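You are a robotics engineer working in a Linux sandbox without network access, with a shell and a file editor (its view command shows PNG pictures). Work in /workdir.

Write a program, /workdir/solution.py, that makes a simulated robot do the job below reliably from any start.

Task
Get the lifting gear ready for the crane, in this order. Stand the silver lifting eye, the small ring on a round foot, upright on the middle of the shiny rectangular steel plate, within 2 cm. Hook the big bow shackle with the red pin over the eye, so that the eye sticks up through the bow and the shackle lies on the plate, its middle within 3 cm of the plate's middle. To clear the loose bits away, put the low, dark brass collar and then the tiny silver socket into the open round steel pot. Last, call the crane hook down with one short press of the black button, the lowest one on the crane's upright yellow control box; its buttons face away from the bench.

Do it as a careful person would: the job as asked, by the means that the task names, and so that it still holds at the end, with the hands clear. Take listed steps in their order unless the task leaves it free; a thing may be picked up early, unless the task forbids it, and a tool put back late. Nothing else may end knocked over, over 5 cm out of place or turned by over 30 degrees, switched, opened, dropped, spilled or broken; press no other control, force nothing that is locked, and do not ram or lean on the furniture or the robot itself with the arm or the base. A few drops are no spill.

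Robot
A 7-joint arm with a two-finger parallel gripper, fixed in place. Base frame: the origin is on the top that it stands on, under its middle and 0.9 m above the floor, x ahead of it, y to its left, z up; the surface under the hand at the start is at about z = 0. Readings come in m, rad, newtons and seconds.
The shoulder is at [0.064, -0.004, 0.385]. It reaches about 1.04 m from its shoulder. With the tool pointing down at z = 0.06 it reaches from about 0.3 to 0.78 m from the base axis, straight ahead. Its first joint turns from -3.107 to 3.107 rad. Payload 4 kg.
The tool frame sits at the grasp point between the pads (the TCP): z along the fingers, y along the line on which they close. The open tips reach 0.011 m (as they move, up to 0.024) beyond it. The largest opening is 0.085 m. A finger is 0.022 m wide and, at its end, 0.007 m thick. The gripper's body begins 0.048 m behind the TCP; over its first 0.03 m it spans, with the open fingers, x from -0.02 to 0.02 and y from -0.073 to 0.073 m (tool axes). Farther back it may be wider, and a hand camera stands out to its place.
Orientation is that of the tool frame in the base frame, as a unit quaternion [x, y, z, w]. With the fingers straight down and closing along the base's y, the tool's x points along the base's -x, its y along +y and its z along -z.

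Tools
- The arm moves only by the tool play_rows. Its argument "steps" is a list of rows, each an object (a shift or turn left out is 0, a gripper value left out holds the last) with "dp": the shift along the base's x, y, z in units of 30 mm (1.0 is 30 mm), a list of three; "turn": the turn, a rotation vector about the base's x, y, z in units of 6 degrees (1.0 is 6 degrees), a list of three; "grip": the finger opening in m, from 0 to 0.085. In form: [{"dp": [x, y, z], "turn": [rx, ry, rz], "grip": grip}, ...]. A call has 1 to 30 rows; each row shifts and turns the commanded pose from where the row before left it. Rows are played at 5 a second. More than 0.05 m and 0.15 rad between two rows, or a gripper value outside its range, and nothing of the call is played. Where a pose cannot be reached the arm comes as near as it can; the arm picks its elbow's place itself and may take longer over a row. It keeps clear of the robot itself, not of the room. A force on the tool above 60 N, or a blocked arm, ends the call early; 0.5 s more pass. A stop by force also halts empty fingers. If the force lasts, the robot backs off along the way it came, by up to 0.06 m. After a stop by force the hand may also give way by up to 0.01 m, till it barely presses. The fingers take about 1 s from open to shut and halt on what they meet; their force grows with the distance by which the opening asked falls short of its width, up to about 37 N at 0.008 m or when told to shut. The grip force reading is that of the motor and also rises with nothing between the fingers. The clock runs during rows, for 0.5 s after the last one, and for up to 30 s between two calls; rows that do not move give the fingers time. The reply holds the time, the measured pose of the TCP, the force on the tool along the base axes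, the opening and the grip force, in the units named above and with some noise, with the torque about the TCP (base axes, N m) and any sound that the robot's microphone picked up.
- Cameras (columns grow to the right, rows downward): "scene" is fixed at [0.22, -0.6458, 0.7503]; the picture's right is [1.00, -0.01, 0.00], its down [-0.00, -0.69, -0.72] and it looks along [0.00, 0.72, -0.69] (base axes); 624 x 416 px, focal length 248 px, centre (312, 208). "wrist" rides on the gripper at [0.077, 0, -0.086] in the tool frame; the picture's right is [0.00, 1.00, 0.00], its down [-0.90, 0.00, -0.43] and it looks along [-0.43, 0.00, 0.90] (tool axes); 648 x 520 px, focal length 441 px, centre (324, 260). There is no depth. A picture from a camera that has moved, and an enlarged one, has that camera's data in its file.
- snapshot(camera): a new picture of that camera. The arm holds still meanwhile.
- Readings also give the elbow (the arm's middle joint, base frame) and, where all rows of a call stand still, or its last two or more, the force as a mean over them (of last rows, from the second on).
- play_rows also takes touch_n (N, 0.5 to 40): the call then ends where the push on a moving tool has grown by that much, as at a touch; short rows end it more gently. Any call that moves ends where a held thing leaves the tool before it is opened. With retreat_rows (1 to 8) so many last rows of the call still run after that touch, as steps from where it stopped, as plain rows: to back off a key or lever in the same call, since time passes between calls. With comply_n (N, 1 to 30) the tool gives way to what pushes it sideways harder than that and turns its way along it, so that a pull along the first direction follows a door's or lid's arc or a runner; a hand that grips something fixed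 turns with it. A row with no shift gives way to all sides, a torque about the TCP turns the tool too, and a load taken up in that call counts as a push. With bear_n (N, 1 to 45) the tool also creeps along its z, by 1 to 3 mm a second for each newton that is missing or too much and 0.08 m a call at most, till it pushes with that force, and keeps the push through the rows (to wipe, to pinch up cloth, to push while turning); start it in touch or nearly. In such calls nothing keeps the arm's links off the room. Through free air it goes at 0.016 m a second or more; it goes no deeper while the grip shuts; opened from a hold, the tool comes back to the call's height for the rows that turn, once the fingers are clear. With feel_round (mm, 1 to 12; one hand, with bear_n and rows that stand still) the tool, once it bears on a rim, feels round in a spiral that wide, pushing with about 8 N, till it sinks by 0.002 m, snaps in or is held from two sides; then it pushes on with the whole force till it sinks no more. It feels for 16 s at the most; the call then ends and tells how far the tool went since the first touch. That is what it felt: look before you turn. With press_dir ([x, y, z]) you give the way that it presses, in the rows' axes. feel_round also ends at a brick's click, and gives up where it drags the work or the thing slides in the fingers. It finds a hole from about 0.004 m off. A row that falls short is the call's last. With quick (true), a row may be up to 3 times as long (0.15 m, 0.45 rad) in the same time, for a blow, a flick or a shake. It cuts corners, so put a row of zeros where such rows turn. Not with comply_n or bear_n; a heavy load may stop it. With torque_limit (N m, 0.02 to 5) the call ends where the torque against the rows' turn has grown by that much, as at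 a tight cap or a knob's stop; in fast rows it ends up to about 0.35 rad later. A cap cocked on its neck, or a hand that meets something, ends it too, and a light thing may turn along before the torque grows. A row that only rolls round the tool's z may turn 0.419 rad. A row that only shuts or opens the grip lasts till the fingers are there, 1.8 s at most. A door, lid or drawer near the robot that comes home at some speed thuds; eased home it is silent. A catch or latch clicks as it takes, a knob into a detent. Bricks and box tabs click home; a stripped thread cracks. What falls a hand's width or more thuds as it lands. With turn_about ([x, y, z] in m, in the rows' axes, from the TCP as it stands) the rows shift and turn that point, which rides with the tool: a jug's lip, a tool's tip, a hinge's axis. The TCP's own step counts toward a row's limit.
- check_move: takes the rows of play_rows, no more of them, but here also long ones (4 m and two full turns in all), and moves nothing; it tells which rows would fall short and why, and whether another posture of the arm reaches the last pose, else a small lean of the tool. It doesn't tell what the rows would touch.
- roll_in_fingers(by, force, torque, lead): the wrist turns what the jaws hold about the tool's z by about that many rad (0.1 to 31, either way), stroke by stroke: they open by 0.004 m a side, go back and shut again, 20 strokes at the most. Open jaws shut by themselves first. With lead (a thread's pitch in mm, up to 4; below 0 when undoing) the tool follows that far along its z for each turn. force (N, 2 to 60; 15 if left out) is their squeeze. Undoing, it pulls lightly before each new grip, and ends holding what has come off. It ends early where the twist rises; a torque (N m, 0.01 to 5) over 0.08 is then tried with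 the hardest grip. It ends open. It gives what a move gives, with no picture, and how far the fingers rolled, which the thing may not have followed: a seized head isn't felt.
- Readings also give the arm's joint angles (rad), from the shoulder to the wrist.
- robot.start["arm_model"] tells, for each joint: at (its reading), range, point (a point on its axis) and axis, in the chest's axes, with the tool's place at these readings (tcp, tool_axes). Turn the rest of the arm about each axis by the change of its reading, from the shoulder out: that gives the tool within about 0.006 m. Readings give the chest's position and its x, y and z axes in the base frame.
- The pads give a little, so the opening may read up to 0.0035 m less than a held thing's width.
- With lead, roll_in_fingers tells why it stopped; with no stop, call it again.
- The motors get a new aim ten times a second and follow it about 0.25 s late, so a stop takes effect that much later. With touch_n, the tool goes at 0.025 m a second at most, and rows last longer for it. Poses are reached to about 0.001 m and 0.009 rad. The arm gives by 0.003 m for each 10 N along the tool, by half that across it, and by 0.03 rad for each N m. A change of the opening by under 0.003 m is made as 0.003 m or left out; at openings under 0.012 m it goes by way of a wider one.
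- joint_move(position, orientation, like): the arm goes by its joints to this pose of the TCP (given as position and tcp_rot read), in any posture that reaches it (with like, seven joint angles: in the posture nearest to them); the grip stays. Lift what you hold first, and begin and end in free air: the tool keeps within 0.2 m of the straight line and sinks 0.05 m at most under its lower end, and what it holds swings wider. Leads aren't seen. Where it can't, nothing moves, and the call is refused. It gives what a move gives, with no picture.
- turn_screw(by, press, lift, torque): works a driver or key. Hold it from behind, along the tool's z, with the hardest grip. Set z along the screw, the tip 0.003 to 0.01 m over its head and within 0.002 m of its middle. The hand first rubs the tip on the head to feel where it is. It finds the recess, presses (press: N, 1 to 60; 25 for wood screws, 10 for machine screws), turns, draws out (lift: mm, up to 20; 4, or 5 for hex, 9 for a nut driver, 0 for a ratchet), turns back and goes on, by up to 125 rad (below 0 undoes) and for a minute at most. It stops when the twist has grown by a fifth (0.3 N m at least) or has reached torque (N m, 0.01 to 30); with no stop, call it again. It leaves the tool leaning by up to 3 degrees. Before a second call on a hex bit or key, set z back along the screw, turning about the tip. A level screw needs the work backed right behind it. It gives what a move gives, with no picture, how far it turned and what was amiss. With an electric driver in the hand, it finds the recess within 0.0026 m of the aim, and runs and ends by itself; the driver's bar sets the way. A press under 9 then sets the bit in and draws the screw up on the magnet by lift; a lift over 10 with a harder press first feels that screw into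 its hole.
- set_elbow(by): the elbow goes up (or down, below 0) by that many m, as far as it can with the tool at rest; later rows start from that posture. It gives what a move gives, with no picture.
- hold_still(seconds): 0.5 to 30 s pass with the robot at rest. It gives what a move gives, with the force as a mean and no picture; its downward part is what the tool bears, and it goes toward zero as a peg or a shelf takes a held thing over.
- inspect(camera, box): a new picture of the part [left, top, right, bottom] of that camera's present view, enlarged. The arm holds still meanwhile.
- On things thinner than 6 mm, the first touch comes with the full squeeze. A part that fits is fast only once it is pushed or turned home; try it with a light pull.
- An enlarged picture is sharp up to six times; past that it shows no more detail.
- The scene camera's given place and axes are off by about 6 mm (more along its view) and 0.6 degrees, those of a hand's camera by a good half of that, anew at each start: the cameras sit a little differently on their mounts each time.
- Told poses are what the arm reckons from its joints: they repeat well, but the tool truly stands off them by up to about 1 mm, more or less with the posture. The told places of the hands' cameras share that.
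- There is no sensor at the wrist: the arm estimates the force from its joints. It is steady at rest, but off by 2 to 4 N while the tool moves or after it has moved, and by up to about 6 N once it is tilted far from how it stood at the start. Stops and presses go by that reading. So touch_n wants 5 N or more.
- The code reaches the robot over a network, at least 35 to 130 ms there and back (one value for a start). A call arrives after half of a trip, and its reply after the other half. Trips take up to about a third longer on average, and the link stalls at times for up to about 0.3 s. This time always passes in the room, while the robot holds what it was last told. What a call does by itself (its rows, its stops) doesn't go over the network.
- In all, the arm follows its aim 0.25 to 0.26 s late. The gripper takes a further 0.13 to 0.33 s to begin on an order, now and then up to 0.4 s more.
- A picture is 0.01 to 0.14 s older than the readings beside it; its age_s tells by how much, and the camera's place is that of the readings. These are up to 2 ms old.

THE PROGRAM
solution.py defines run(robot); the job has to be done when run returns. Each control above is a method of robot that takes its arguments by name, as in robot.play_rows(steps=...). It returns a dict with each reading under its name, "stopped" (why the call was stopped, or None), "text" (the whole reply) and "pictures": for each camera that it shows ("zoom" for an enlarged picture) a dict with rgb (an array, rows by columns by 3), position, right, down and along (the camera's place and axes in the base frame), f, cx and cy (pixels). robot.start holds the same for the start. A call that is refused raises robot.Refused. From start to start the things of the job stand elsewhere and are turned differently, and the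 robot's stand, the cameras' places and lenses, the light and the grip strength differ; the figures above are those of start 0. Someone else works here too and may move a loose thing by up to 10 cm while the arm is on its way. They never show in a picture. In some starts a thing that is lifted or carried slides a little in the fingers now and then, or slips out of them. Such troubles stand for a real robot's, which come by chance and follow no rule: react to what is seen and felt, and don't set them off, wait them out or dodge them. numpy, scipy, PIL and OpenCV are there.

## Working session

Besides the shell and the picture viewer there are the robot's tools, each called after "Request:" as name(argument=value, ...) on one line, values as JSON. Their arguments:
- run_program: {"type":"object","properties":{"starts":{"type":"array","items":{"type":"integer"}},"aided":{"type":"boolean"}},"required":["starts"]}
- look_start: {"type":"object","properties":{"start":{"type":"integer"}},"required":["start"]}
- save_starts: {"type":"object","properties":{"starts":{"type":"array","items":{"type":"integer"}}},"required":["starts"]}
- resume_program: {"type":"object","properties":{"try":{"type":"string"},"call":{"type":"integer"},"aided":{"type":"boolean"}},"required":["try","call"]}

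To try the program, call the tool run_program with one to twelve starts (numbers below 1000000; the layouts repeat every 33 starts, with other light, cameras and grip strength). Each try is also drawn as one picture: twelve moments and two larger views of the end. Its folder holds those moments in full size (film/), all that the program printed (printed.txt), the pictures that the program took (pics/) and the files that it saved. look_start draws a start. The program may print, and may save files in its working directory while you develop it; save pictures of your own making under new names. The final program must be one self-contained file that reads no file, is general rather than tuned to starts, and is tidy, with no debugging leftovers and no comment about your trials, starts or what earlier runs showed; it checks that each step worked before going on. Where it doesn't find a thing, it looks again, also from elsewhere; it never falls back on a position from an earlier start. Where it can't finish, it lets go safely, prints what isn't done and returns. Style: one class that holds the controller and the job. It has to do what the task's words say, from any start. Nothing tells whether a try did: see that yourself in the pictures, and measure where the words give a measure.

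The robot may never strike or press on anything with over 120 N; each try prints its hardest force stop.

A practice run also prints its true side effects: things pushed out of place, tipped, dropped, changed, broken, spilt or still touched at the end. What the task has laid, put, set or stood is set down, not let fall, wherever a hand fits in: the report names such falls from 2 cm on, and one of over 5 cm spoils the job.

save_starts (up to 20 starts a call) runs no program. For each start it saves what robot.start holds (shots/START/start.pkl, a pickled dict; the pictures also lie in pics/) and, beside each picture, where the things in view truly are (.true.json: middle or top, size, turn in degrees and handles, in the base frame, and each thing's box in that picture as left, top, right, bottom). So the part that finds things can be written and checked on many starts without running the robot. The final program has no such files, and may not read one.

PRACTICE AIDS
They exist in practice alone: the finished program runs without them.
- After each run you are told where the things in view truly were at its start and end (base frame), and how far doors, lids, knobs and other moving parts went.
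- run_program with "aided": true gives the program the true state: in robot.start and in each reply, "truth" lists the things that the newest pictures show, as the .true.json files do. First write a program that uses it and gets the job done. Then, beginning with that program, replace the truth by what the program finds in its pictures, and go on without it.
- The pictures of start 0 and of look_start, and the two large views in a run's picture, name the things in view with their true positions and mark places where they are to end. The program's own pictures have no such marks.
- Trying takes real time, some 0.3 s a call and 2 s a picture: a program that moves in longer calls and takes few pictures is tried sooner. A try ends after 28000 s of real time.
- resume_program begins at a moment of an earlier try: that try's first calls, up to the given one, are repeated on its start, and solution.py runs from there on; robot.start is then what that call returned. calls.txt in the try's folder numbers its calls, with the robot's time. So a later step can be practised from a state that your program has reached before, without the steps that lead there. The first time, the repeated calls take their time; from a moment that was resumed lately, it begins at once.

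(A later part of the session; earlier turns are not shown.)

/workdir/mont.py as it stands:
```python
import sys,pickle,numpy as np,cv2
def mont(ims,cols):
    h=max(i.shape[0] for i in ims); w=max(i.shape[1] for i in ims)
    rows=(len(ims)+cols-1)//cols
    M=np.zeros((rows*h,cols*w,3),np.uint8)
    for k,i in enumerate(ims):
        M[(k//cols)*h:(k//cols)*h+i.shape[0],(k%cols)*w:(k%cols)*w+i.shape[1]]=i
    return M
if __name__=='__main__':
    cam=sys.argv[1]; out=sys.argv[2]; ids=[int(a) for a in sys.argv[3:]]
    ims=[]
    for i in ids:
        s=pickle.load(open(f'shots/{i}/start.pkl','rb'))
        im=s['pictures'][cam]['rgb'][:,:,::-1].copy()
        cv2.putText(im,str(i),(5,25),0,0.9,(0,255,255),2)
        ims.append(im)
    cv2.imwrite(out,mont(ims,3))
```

View /workdir/view/s0.png

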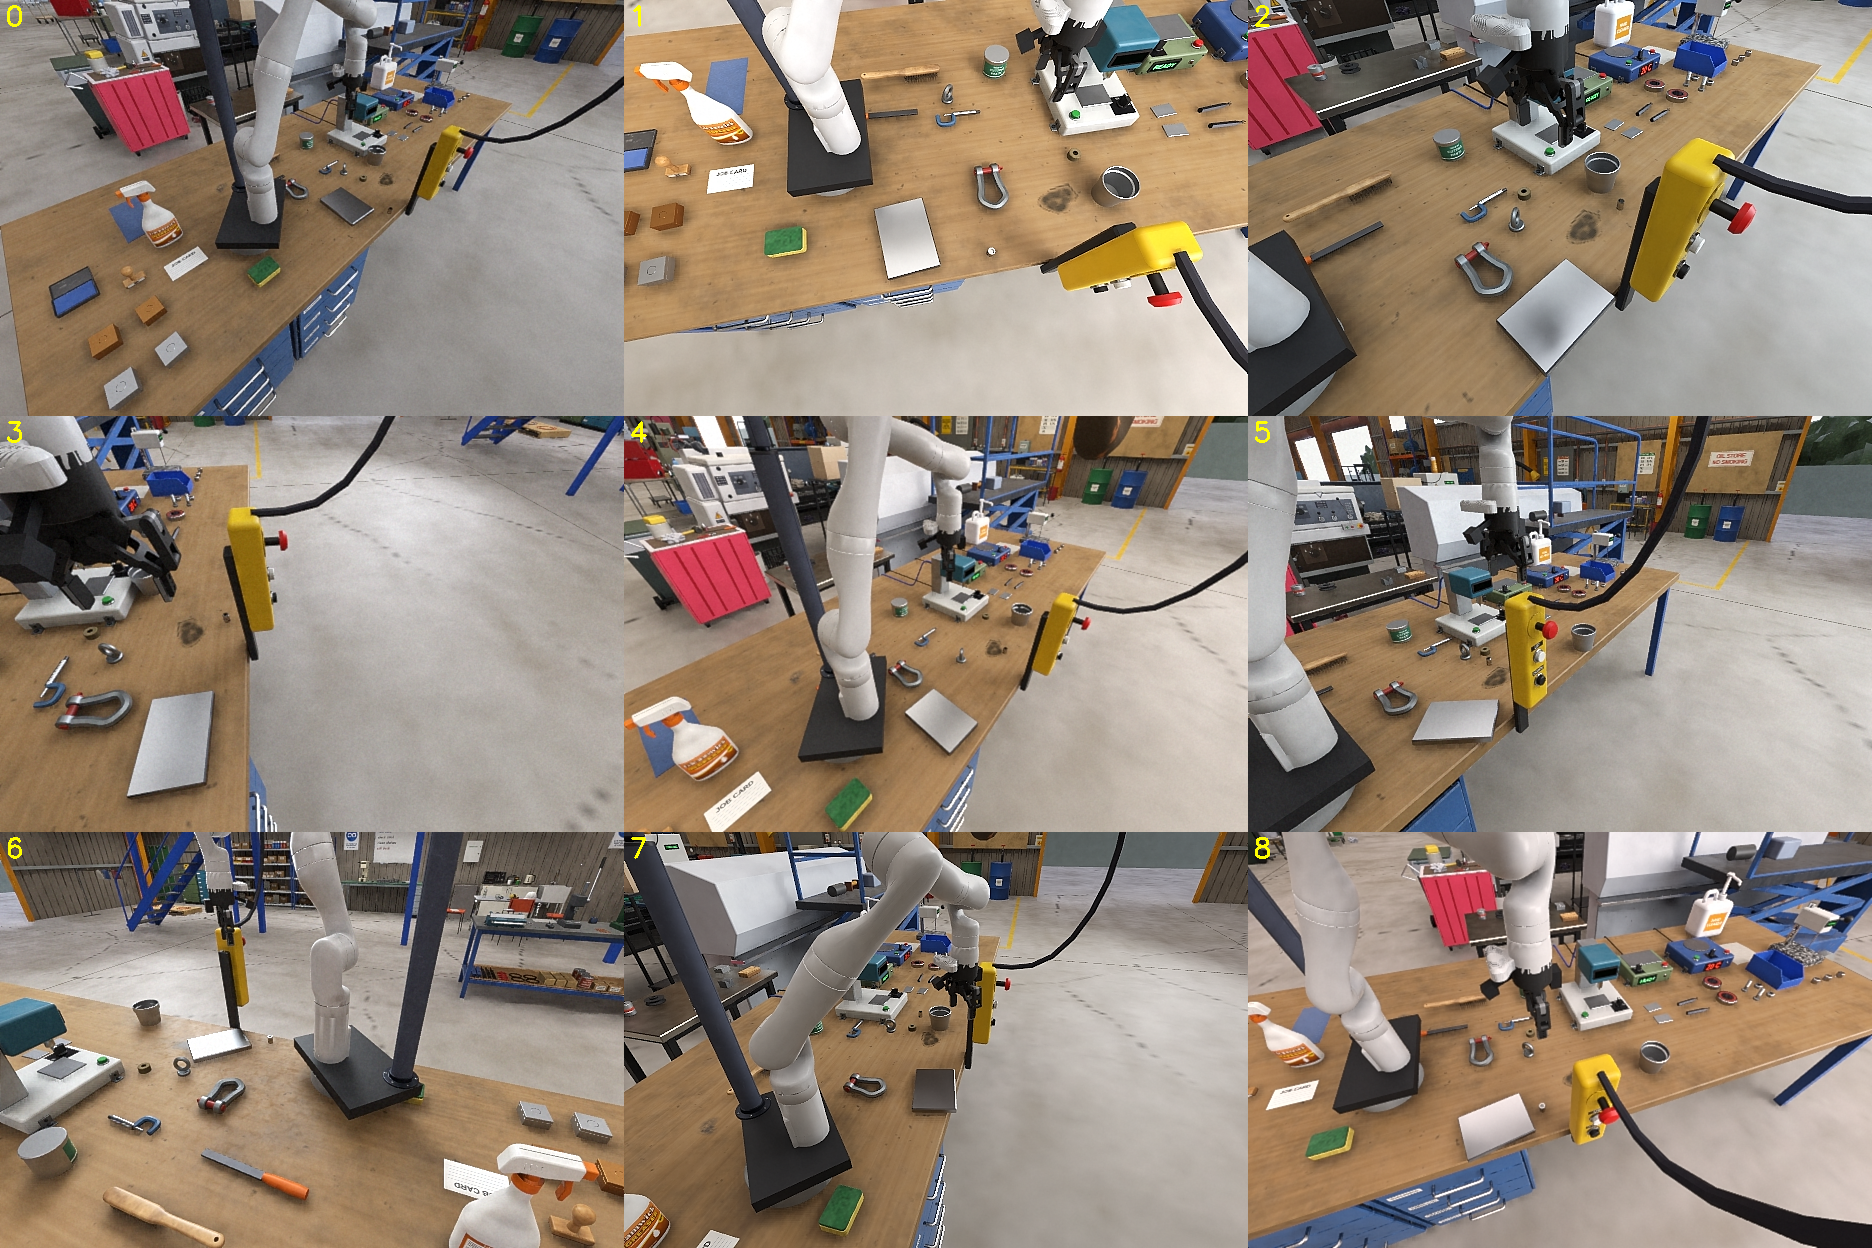

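View /workdir/view/w0.png

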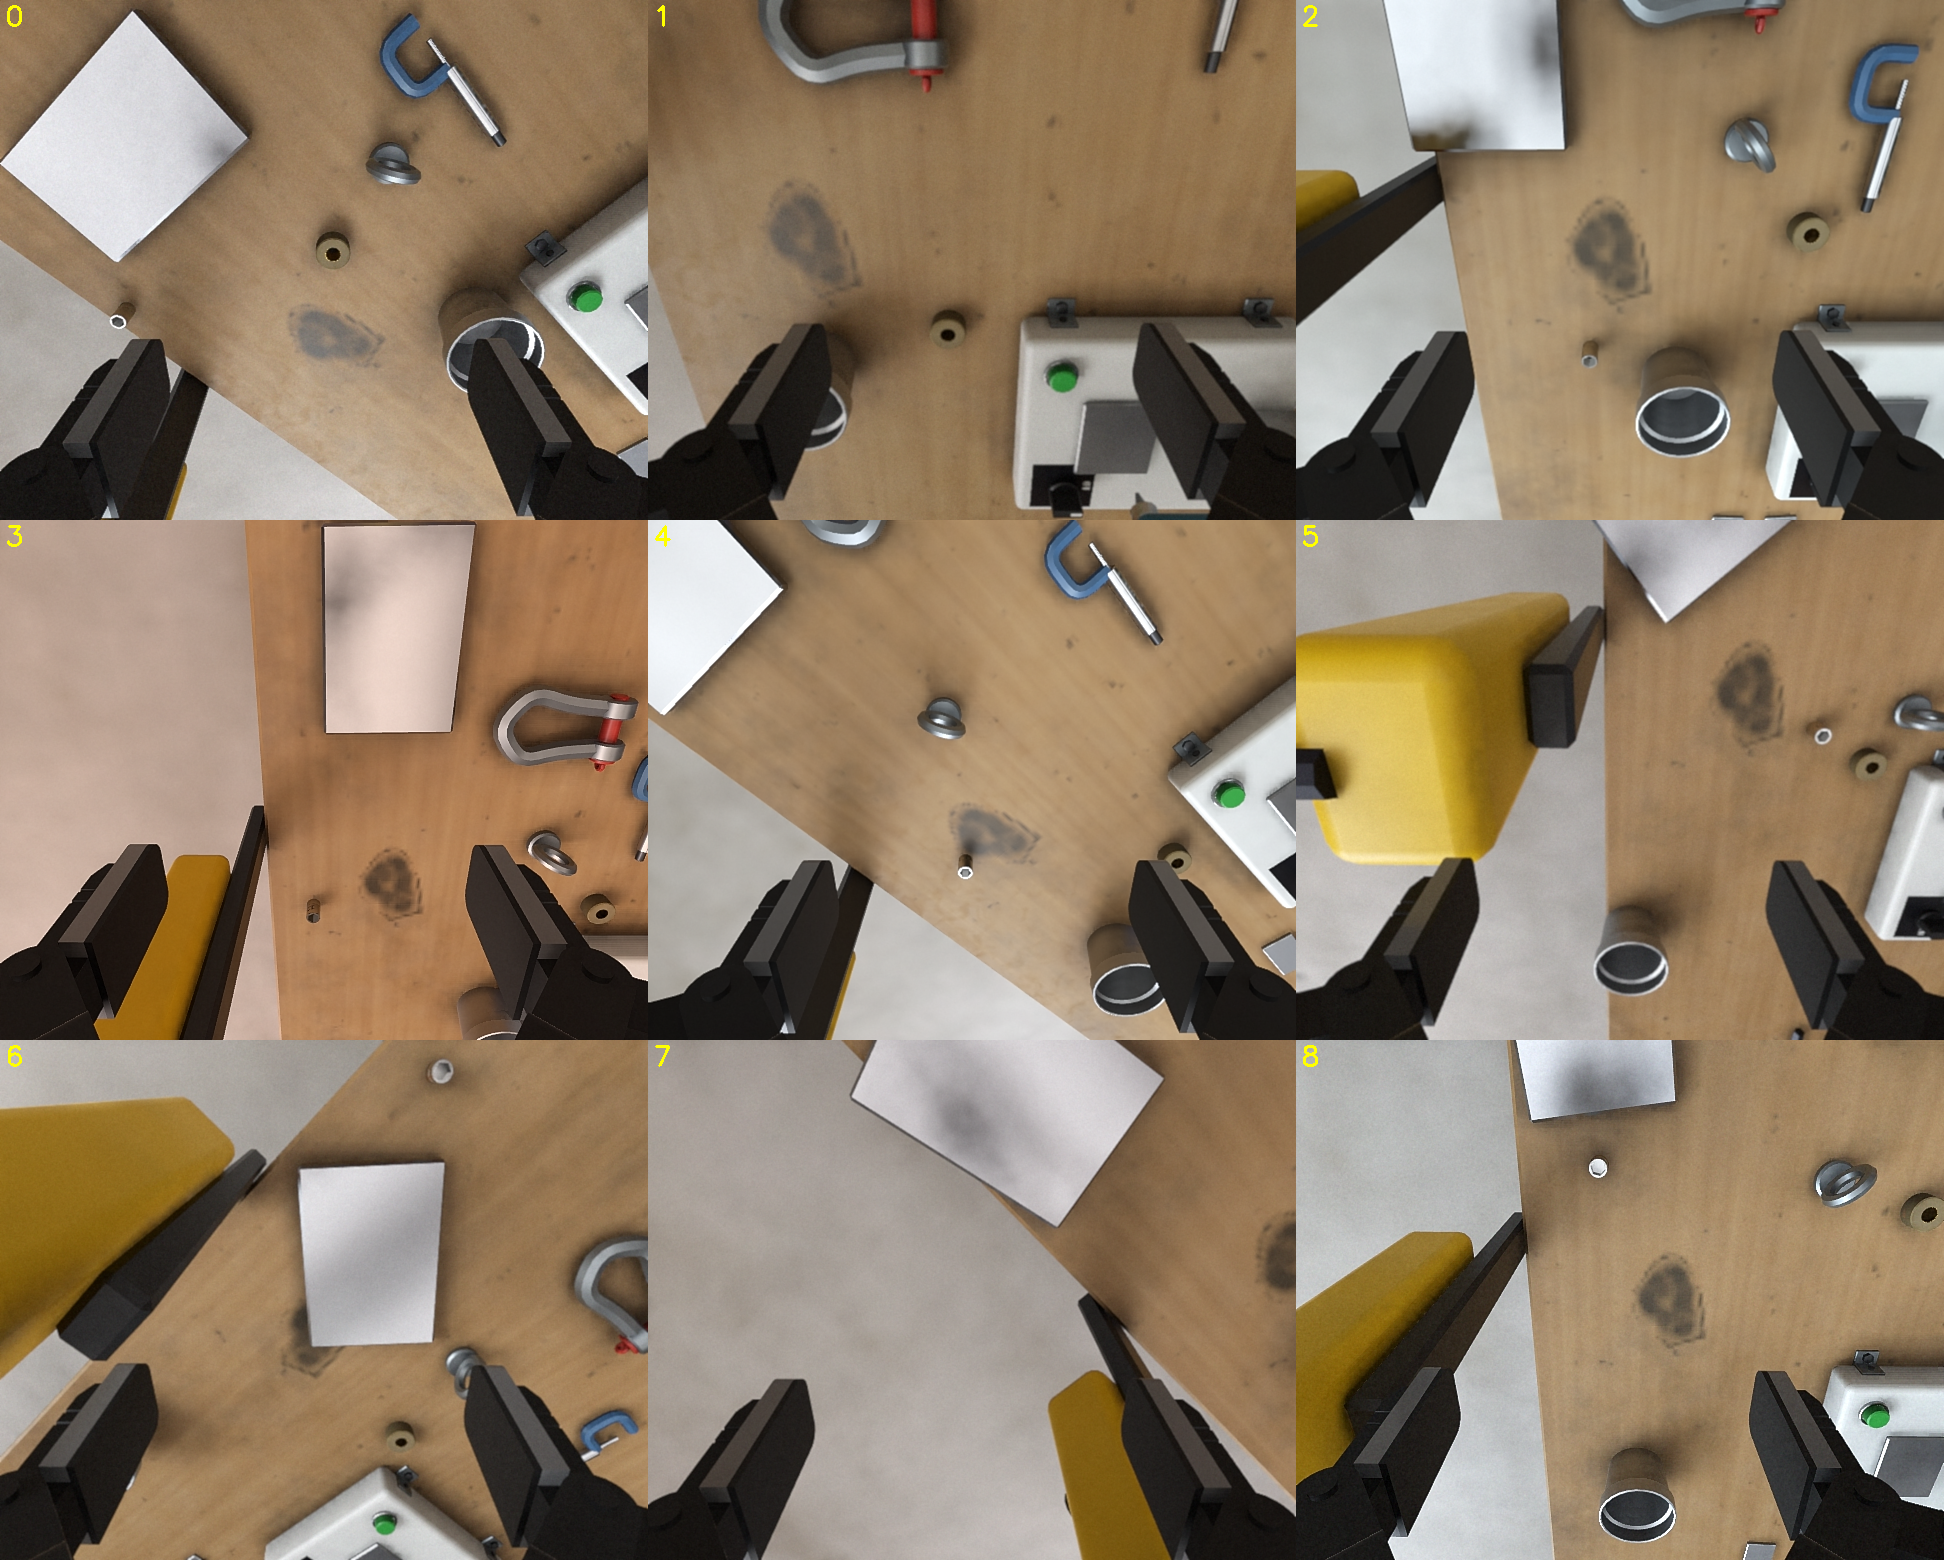

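```bash
cd /workdir && python3 mont.py scene view/s1.png 9 10 11 12 13 14 15 16 17 18 19 20; python3 mont.py scene view/s2.png 21 22 23 24 25 26 27 28 29 30 31 32
```

```text
(no output)
```

View /workdir/view/s1.png

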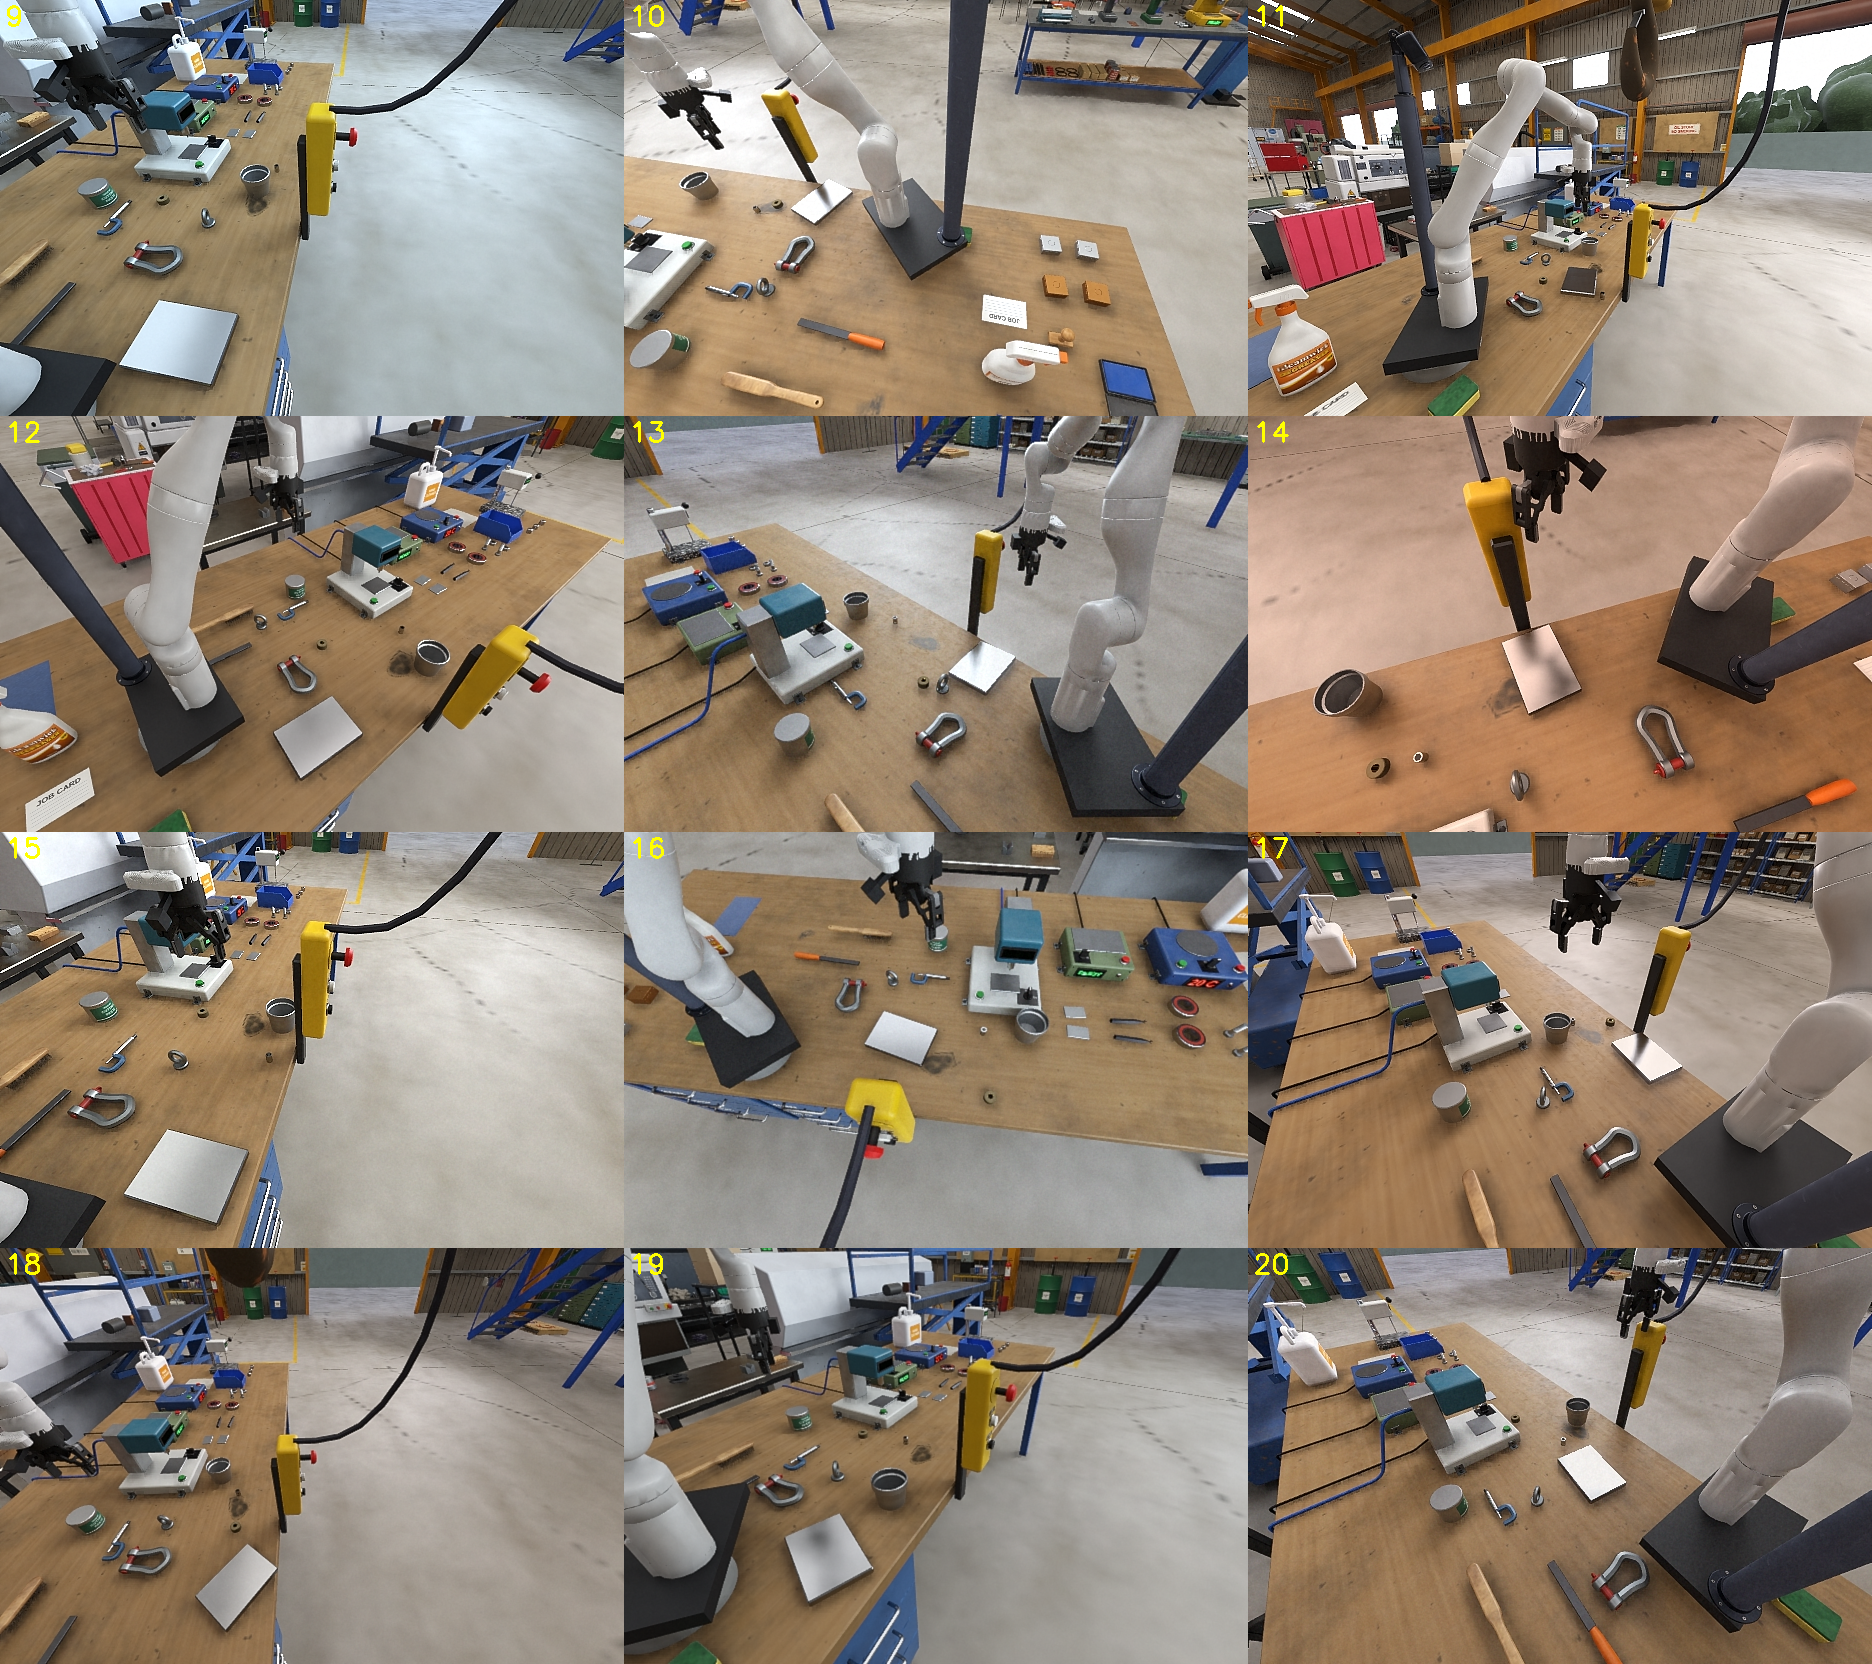

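View /workdir/view/s2.png

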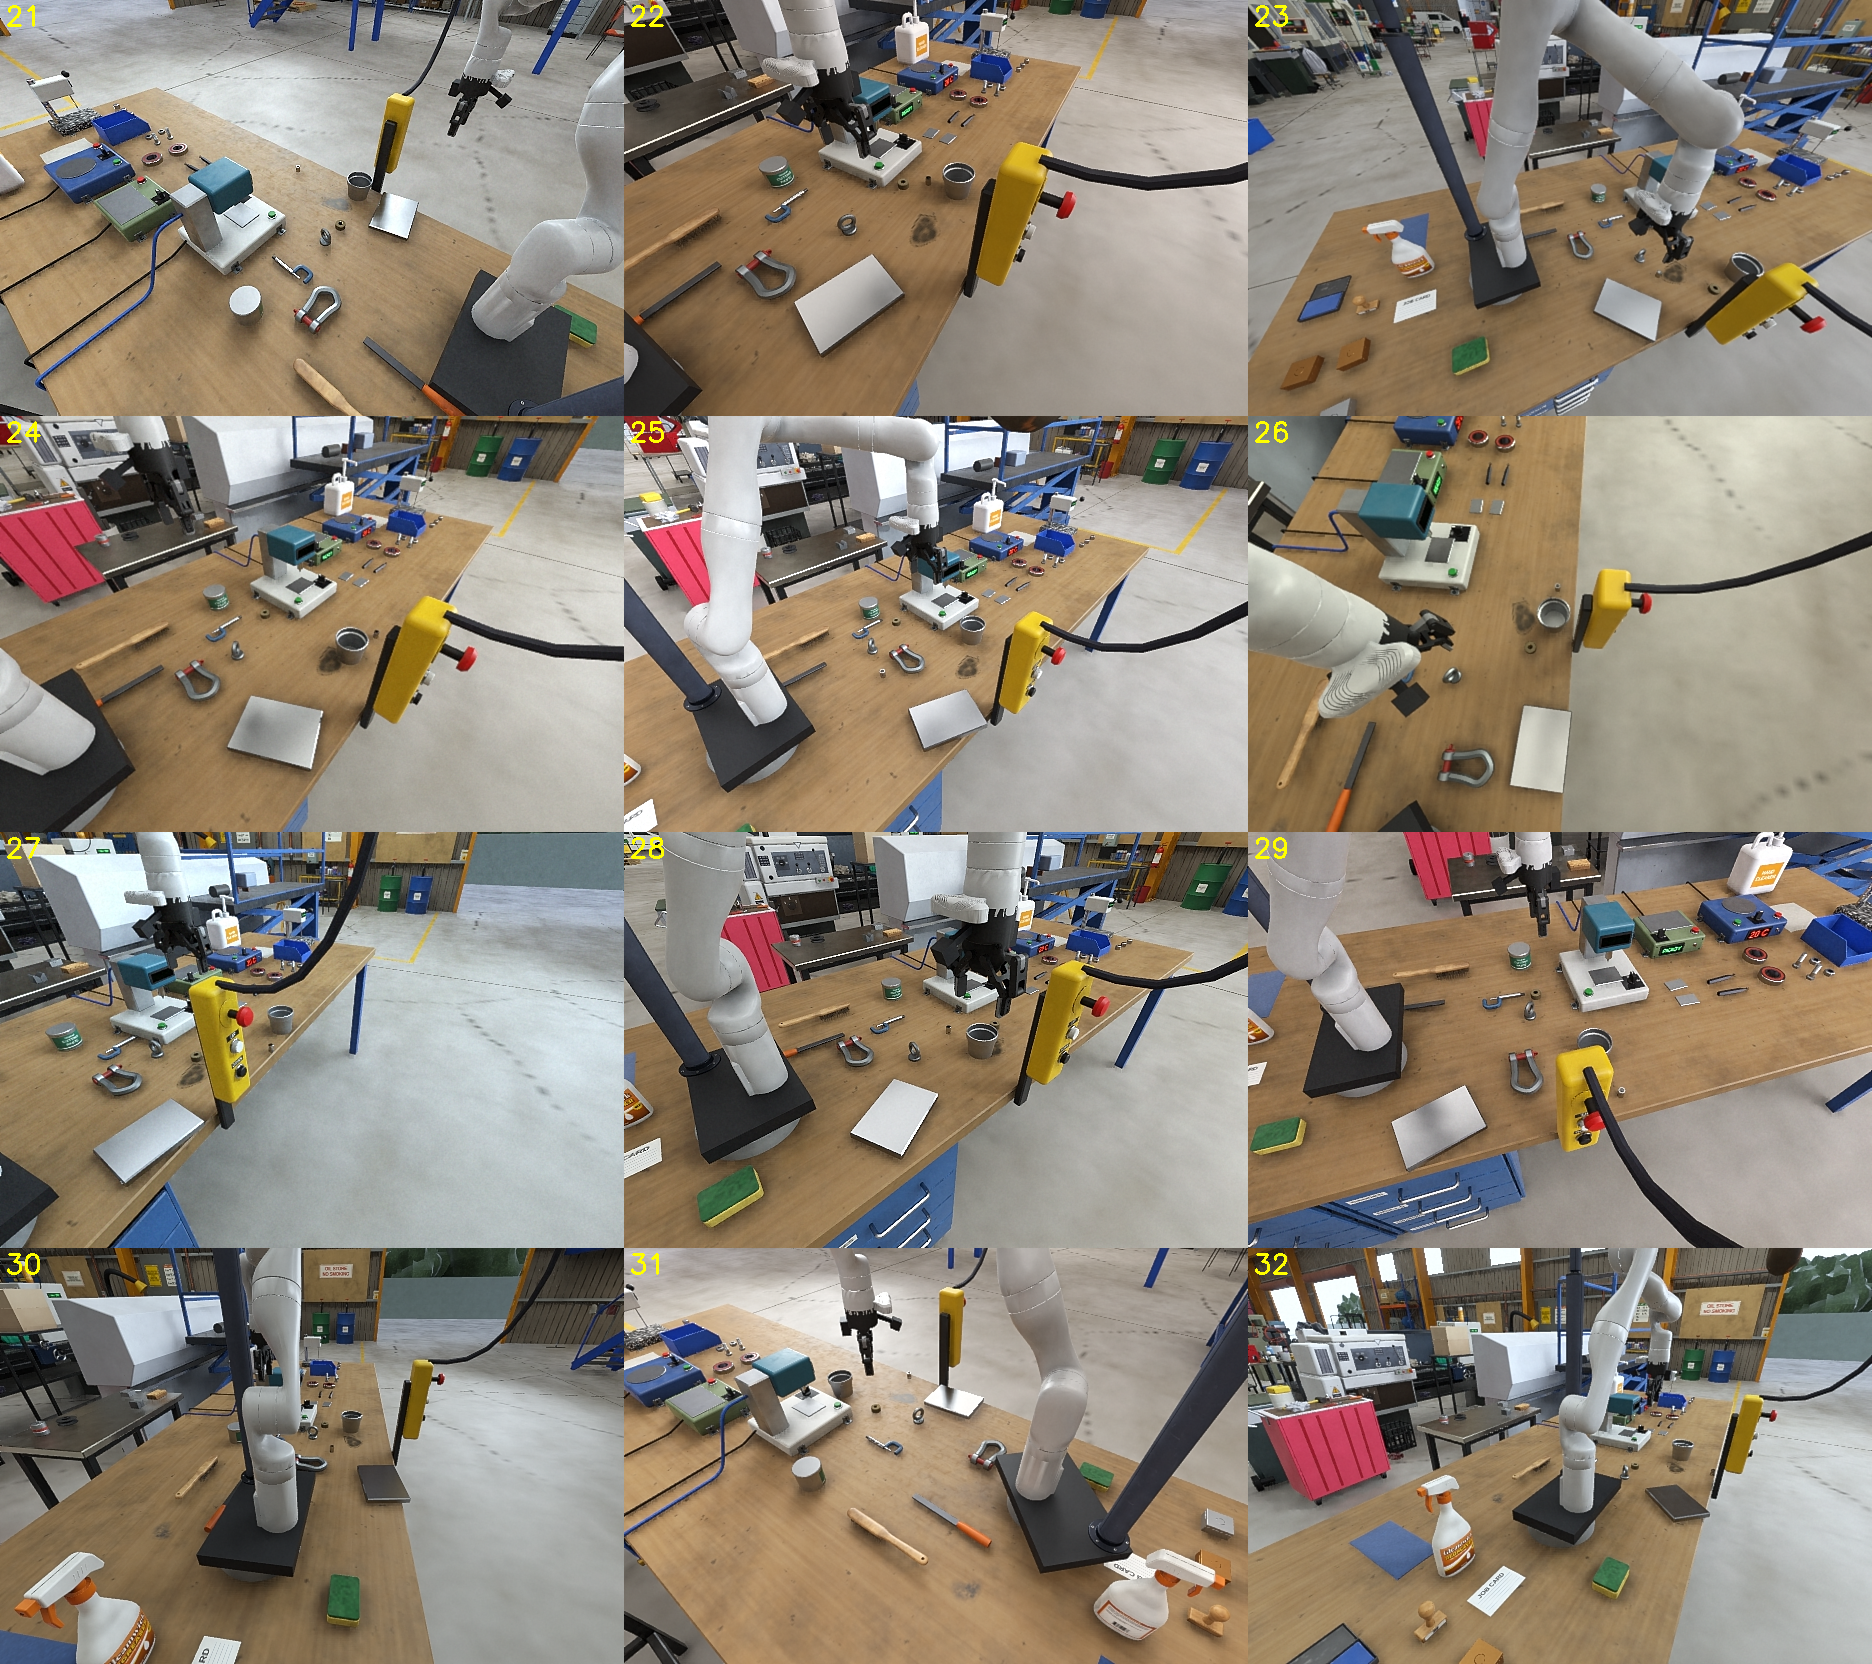

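```bash
cd /workdir && cat > truth.py <<'EOF'
import json,pickle,numpy as np
def things(i):
    d={}
    for c in ['scene','wrist']:
        for t in json.load(open(f'shots/{i}/pics/000_{c}.true.json'))['things']:
            d.setdefault(t['name'],t)
    return d
def bench(i):
    """origin (down button centre xy), u, v"""
    d=things(i)
    a=np.radians(d['big bow shackle']['yaw']+90)
    u=np.array([np.cos(a),np.sin(a)]); v=np.array([-u[1],u[0]])
    for n,off in [('crane hoist down button',(0,0)),('crane hoist up button',(0,0)),('crane emergency stop',(0,-0.026)),('dot marker mark button',(0.187,0.499))]:
        if n in d:
            return np.array(d[n]['centre'][:2])-off[0]*u-off[1]*v,u,v
    return None,u,v
if __name__=='__main__':
    for i in range(33):
        o,u,v=bench(i); d=things(i)
        if o is None: print(i,'?'); continue
        f=lambda p:'(%5.2f,%5.2f)'%((np.array(p[:2])-o)@u,(np.array(p[:2])-o)@v)
        r=lambda p:'%.2f'%np.hypot(p[0]-0.06,p[1])
        print('%2d'%i,'%4d'%np.degrees(np.arctan2(u[1],u[0])),'axis',f([0.06,0]),' '.join(n[:3]+f(d[n]['centre'])+r(d[n]['centre']) for n in ['lifting eye','jig plate','big bow shackle','brass collar','oil pot','socket','micrometer'] if n in d))
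EOF
python3 truth.py
cat > solution.py <<'EOF'
import numpy as np, time
def run(robot):
    print([k for k in dir(robot) if not k.startswith('_')])
    t=time.time()
    r=robot.play_rows(steps=[{"dp":[0,0,1]}]*2)
    print(time.time()-t, r.keys(), r['text'], type(r['pictures']), list(r['pictures'].keys()))
    t=time.time()
    r=robot.snapshot(camera='wrist')
    print(time.time()-t, r.keys(), r['text'], list(r['pictures'].keys()))
    t=time.time()
    r=robot.inspect(camera='wrist',box=[300,130,462,260])
    print(time.time()-t, r['text'], {k:{a:(b.shape if a=='rgb' else b) for a,b in p.items()} for k,p in r['pictures'].items()})
    r=robot.inspect(camera='scene',box=[300,40,420,120])
    print(time.time()-t, r['text'], {k:{a:(b.shape if a=='rgb' else b) for a,b in p.items()} for k,p in r['pictures'].items()})
    r=robot.check_move(steps=[{"dp":[20,0,0]}])
    print(r)
    r=robot.check_move(steps=[{"dp":[1,0,0]}])
    print(r)
    t=time.time()
    r=robot.joint_move(position=[0.4,0.3,0.4],orientation=[0,1,0,0])
    print(time.time()-t,r)
    r=robot.hold_still(seconds=1)
    print(r)
    for g in [0.06,0.036,0.018,0.0]:
        r=robot.play_rows(steps=[{"grip":g}])
        print(r['text'])
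        r=robot.inspect(camera='scene',box=[310,50,400,140])
    try:
        r=robot.play_rows(steps=[{"dp":[0,0,0]}],pictures=False)
        print(r.keys())
    except Exception as e: print('ERR',repr(e))
EOF
```

```text
 0   45 axis (-0.57, 0.40) lif(-0.04, 0.45)0.53 jig(-0.23, 0.28)0.36 big(-0.32, 0.50)0.27 bra(-0.01, 0.34)0.56 oil( 0.16, 0.40)0.73 soc(-0.12, 0.12)0.52 mic(-0.06, 0.52)0.52
 1    0 axis (-0.50, 0.49) lif(-0.17, 0.68)0.37 jig(-0.37, 0.22)0.30 big(-0.12, 0.32)0.42 bra( 0.16, 0.39)0.67 oil( 0.21, 0.25)0.75 soc(-0.16, 0.14)0.49 mic(-0.16, 0.59)0.35
 2    0 axis (-0.50, 0.44) lif(-0.05, 0.39)0.46 jig(-0.14, 0.15)0.46 big(-0.18, 0.32)0.34 bra( 0.04, 0.46)0.54 oil( 0.23, 0.34)0.73 soc( 0.19, 0.24)0.72 mic(-0.06, 0.50)0.44
 3    0 axis (-0.50, 0.49) lif( 0.00, 0.44)0.50 jig(-0.25, 0.24)0.36 big(-0.16, 0.42)0.35 bra( 0.10, 0.54)0.60 oil( 0.30, 0.41)0.80 soc( 0.10, 0.15)0.69
 4   45 axis (-0.52, 0.40) lif(-0.08, 0.33)0.44 jig(-0.35, 0.23)0.24 big(-0.29, 0.44)0.23 bra( 0.26, 0.40)0.77 oil( 0.33, 0.26)0.86 soc( 0.07, 0.21)0.62 mic(-0.06, 0.53)0.47
 5    0 axis (-0.40, 0.29) lif( 0.09, 0.44)0.51 jig(-0.12, 0.19)0.29 big(-0.19, 0.40)0.24 bra( 0.15, 0.41)0.56 oil( 0.41, 0.13)0.83 soc( 0.11, 0.34)0.51
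6 ?
 7   45 axis (-0.56, 0.40) lif( 0.10, 0.44)0.66 jig(-0.24, 0.16)0.41 big(-0.28, 0.38)0.28 bra( 0.13, 0.35)0.69 oil( 0.18, 0.24)0.76
 8    0 axis (-0.50, 0.44) lif(-0.07, 0.42)0.43 jig(-0.23, 0.17)0.38 big(-0.24, 0.47)0.26 bra(-0.04, 0.51)0.46 oil( 0.33, 0.23)0.86 soc(-0.09, 0.18)0.49
 9    0 axis (-0.50, 0.49) lif(-0.04, 0.38)0.47 jig(-0.37, 0.29)0.24 big(-0.19, 0.46)0.31 bra( 0.04, 0.57)0.54 oil( 0.13, 0.27)0.67 soc( 0.26, 0.23)0.80 mic(-0.06, 0.67)0.47
10  -45 axis (-0.47, 0.29) lif(-0.13, 0.57)0.44 jig(-0.12, 0.20)0.35 big(-0.16, 0.43)0.34 bra( 0.05, 0.25)0.51 oil( 0.38, 0.24)0.85 soc( 0.11, 0.29)0.57
11   45 axis (-0.57, 0.40) lif(-0.02, 0.49)0.55 jig(-0.07, 0.27)0.51 big(-0.33, 0.35)0.24 bra(-0.16, 0.40)0.41 oil( 0.21, 0.36)0.78 soc(-0.13, 0.14)0.51
12    0 axis (-0.50, 0.49) lif(-0.20, 0.70)0.36 jig(-0.30, 0.24)0.32 big(-0.23, 0.42)0.28 bra(-0.08, 0.48)0.41 oil( 0.13, 0.20)0.69 soc( 0.19, 0.35)0.70 mic(-0.06, 0.69)0.48
13  -45 axis (-0.47, 0.29) lif(-0.12, 0.38)0.35 jig(-0.15, 0.22)0.32 big(-0.24, 0.48)0.30 bra(-0.07, 0.40)0.41 oil( 0.39, 0.33)0.86 soc( 0.24, 0.26)0.71
14 ?
15    0 axis (-0.55, 0.44) lif(-0.14, 0.40)0.41 jig(-0.40, 0.22)0.26 big(-0.31, 0.49)0.24 bra( 0.08, 0.45)0.63 oil( 0.08, 0.16)0.69 soc(-0.07, 0.16)0.55 mic(-0.14, 0.59)0.43
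16  -45 axis (-0.47, 0.29) lif(-0.13, 0.56)0.44 jig(-0.05, 0.33)0.41 big(-0.27, 0.47)0.27 bra( 0.24, 0.17)0.71 oil( 0.35, 0.40)0.82 soc( 0.21, 0.38)0.68 mic(-0.00, 0.59)0.55
17    0 axis (-0.45, 0.24) lif(-0.10, 0.56)0.47 jig(-0.12, 0.17)0.34 big(-0.31, 0.48)0.27 bra( 0.09, 0.15)0.55 oil( 0.13, 0.37)0.59 soc( 0.16, 0.28)0.61 mic(-0.06, 0.49)0.46
18    0 axis (-0.50, 0.49) lif(-0.00, 0.50)0.50 jig(-0.22, 0.20)0.40 big(-0.14, 0.50)0.36 bra(-0.03, 0.25)0.53 oil( 0.23, 0.36)0.74 soc( 0.13, 0.27)0.67 mic(-0.06, 0.64)0.46
19   45 axis (-0.56, 0.40) lif(-0.16, 0.42)0.40 jig(-0.39, 0.24)0.24 big(-0.30, 0.50)0.29 bra( 0.07, 0.51)0.65 oil(-0.17, 0.22)0.44 soc( 0.11, 0.34)0.67 mic(-0.14, 0.59)0.46
20 ?
21    0 axis (-0.50, 0.44) lif(-0.00, 0.44)0.49 jig(-0.13, 0.18)0.45 big(-0.14, 0.64)0.41 bra(-0.01, 0.35)0.50 oil( 0.04, 0.16)0.61 soc( 0.33, 0.20)0.86
22    0 axis (-0.50, 0.49) lif(-0.04, 0.44)0.47 jig(-0.19, 0.29)0.37 big(-0.24, 0.49)0.26 bra( 0.19, 0.41)0.70 oil( 0.26, 0.25)0.80 soc( 0.25, 0.35)0.76 mic(-0.06, 0.65)0.47
23    0 axis (-0.50, 0.49) lif(-0.02, 0.36)0.50 jig(-0.18, 0.21)0.43 big(-0.22, 0.50)0.28 bra( 0.15, 0.15)0.73 oil( 0.28, 0.16)0.85 soc( 0.00, 0.27)0.55
24    0 axis (-0.50, 0.49) lif(-0.10, 0.50)0.40 jig(-0.19, 0.23)0.41 big(-0.24, 0.49)0.26 bra( 0.09, 0.58)0.59 oil( 0.13, 0.23)0.68 soc( 0.26, 0.20)0.81 mic(-0.06, 0.63)0.46
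25    0 axis (-0.50, 0.49) lif(-0.12, 0.57)0.39 jig(-0.14, 0.17)0.49 big(-0.06, 0.43)0.44 bra( 0.05, 0.64)0.57 oil( 0.20, 0.35)0.71 soc(-0.17, 0.45)0.34
26  -45 axis (-0.57, 0.49) lif(-0.14, 0.44)0.43 jig(-0.30, 0.16)0.42 big(-0.36, 0.34)0.25 bra(-0.03, 0.22)0.60 oil( 0.06, 0.16)0.71 soc( 0.18, 0.16)0.82 mic(-0.10, 0.59)0.47
27    0 axis (-0.40, 0.29) lif( 0.10, 0.44)0.52 jig(-0.15, 0.18)0.27 big(-0.05, 0.42)0.37 bra( 0.14, 0.31)0.54 oil( 0.43, 0.15)0.84 soc( 0.28, 0.11)0.71
28    0 axis (-0.55, 0.44) lif(-0.16, 0.38)0.39 jig(-0.33, 0.22)0.31 big(-0.30, 0.51)0.26 bra( 0.17, 0.33)0.73 oil( 0.02, 0.27)0.60 soc( 0.02, 0.42)0.56
29    0 axis (-0.45, 0.44) lif(-0.01, 0.50)0.44 jig(-0.31, 0.19)0.29 big(-0.07, 0.27)0.41 bra( 0.03, 0.59)0.50 oil( 0.13, 0.28)0.60 soc( 0.16, 0.15)0.68 mic(-0.09, 0.59)0.39
30   90 axis (-0.56, 0.43) lif( 0.08, 0.44)0.64 jig(-0.24, 0.15)0.42 big(-0.16, 0.41)0.40 bra( 0.21, 0.40)0.77 oil( 0.19, 0.27)0.77 soc(-0.03, 0.35)0.53 mic( 0.05, 0.59)0.63
31  -45 axis (-0.57, 0.49) lif(-0.07, 0.35)0.51 jig(-0.11, 0.17)0.55 big(-0.38, 0.35)0.23 bra( 0.11, 0.39)0.68 oil( 0.30, 0.38)0.88 mic(-0.06, 0.51)0.51
32   90 axis (-0.56, 0.43) lif(-0.14, 0.43)0.42 jig(-0.24, 0.20)0.40 big(-0.29, 0.47)0.27 bra(-0.03, 0.42)0.53 oil( 0.20, 0.26)0.78 soc( 0.08, 0.11)0.72
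```

Request:
run_program(starts=[0], aided=true)

```text
start 0: the program ran to its end; ended at 11 s after 17 calls; force stops 0; side effects: none; picture: runs/003_start0/film.png
truly, at the start (base frame, m): lifting eye middle [0.4, 0.403, 0.031], turned 78.0 degrees; jig plate middle [0.386, 0.151, 0.01], turned -49.0 degrees; big bow shackle middle [0.164, 0.246, 0.014], turned -45.0 degrees; brass collar middle [0.492, 0.349, 0.01], turned 125.0 degrees; oil pot middle [0.58, 0.512, 0.04], turned 130.0 degrees; socket middle [0.57, 0.115, 0.014], turned 60.0 degrees; micrometer middle [0.333, 0.443, 0.008], turned 42.0 degrees; dot marker mark button middle [0.523, 0.601, 0.059], slid to -0.0 (shut 0.0, open 0.005)
truly, at the end (base frame, m): lifting eye middle [0.4, 0.403, 0.031], turned 78.0 degrees; jig plate middle [0.386, 0.151, 0.01], turned -49.0 degrees; big bow shackle middle [0.164, 0.246, 0.014], turned -45.0 degrees; brass collar middle [0.492, 0.349, 0.01], turned 125.0 degrees; oil pot middle [0.58, 0.512, 0.04], turned 130.0 degrees; socket middle [0.57, 0.115, 0.014], turned 60.0 degrees; micrometer middle [0.333, 0.443, 0.008], turned 42.0 degrees; crane emergency stop middle [0.762, 0.098, 0.31], slid to 0.0 (shut 0.0, open 0.012)
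truly, parts that move: dot marker mark button slides from 0 (shut) to 5 (open) mm: -0 at the start, -0 to -0 on the way, -0 at the end; crane emergency stop slides from 0 (shut) to 12 (open) mm: 0 at the start, 0 to 0 on the way, 0 at the end
'centre': [0.57, 0.115, 0.014], 'size': [0.019, 0.018, 0.028], 'yaw': 60.0, 'tilt': 0, 'foot_top_z': [0.0, 0.028]}, {'name': 'micrometer', 'centre': [0.333, 0.443, 0.008], 'size': [0.132, 0.052, 0.015], 'yaw': 42.0, 'tilt': 0, 'foot_top_z': [0.0, 0.016]}, {'name': 'crane emergency stop', 'centre': [0.762, 0.098, 0.31], 'handles': [[0.768, 0.092, 0.31]], 'moves': 'slides', 'axis': [-0.71, 0.71, 0.0], 'now': 0.0, 'shut_open': [0.0, 0.012]}], 'pictures': {}}
time: 5.5
position: [0.3999, 0.3001, 0.3997]
tcp_rot: [0.0, 1.0, 0.0, 0.0]
force: [-0.2, 0.5, 0.0]
mean force: [-0.16, 0.55, 0.0]
torque: [-0.01, 0.11, 0.06]
opening: 0.0605
grasp_force: 0.0
joint angles: [0.627, 0.363, -0.138, 1.435, 0.051, 1.347, 2.375]
elbow: [0.183, 0.082, 0.7789]
joints allow a turn about the tool's z of: [6.283, -1.571]
chest position: [-0.0, -0.0001, 0.3847]
chest axes: [[1.0, 0.0, 0.0], [0.0, 1.0, 0.0], [0.0, 0.0, 1.0]]
time: 6.8
position: [0.3999, 0.3001, 0.3997]
tcp_rot: [0.0, 1.0, 0.0, 0.0]
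force: [-0.2, 0.6, 0.1]
mean force: [-0.18, 0.56, 0.01]
torque: [-0.02, 0.11, 0.06]
opening: 0.0364
grasp_force: 0.1
joint angles: [0.627, 0.363, -0.138, 1.435, 0.051, 1.347, 2.375]
elbow: [0.183, 0.082, 0.7789]
joints allow a turn about the tool's z of: [6.283, -1.571]
chest position: [-0.0, -0.0001, 0.3847]
chest axes: [[1.0, 0.0, 0.0], [0.0, 1.0, 0.0], [0.0, 0.0, 1.0]]
time: 8.0
position: [0.3999, 0.3001, 0.3997]
tcp_rot: [0.0, 1.0, 0.0, 0.0]
force: [-0.2, 0.5, 0.0]
mean force: [-0.2, 0.56, 0.03]
torque: [-0.01, 0.11, 0.06]
opening: 0.0185
grasp_force: 0.1
joint angles: [0.627, 0.363, -0.138, 1.435, 0.051, 1.347, 2.375]
elbow: [0.183, 0.082, 0.7789]
joints allow a turn about the tool's z of: [6.283, -1.571]
chest position: [-0.0, -0.0001, 0.3847]
chest axes: [[1.0, 0.0, 0.0], [0.0, 1.0, 0.0], [0.0, 0.0, 1.0]]
time: 9.7
position: [0.3999, 0.3001, 0.3997]
tcp_rot: [0.0, 1.0, 0.0, 0.0]
force: [-0.3, 0.6, 0.0]
mean force: [-0.24, 0.54, 0.04]
torque: [-0.02, 0.09, 0.06]
opening: 0.0
grasp_force: 27.1
joint angles: [0.627, 0.363, -0.138, 1.435, 0.051, 1.347, 2.375]
elbow: [0.183, 0.082, 0.7789]
joints allow a turn about the tool's z of: [6.283, -1.571]
chest position: [-0.0, -0.0001, 0.3847]
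chest axes: [[1.0, 0.0, 0.0], [0.0, 1.0, 0.0], [0.0, 0.0, 1.0]]
dict_keys(['stopped', 'text', 'time', 'position', 'tcp_rot', 'force', 'mean force', 'torque', 'opening', 'grasp_force', 'joint angles', 'elbow', "joints allow a turn about the tool's z of", 'chest position', 'chest axes', 'truth', 'pictures'])
```

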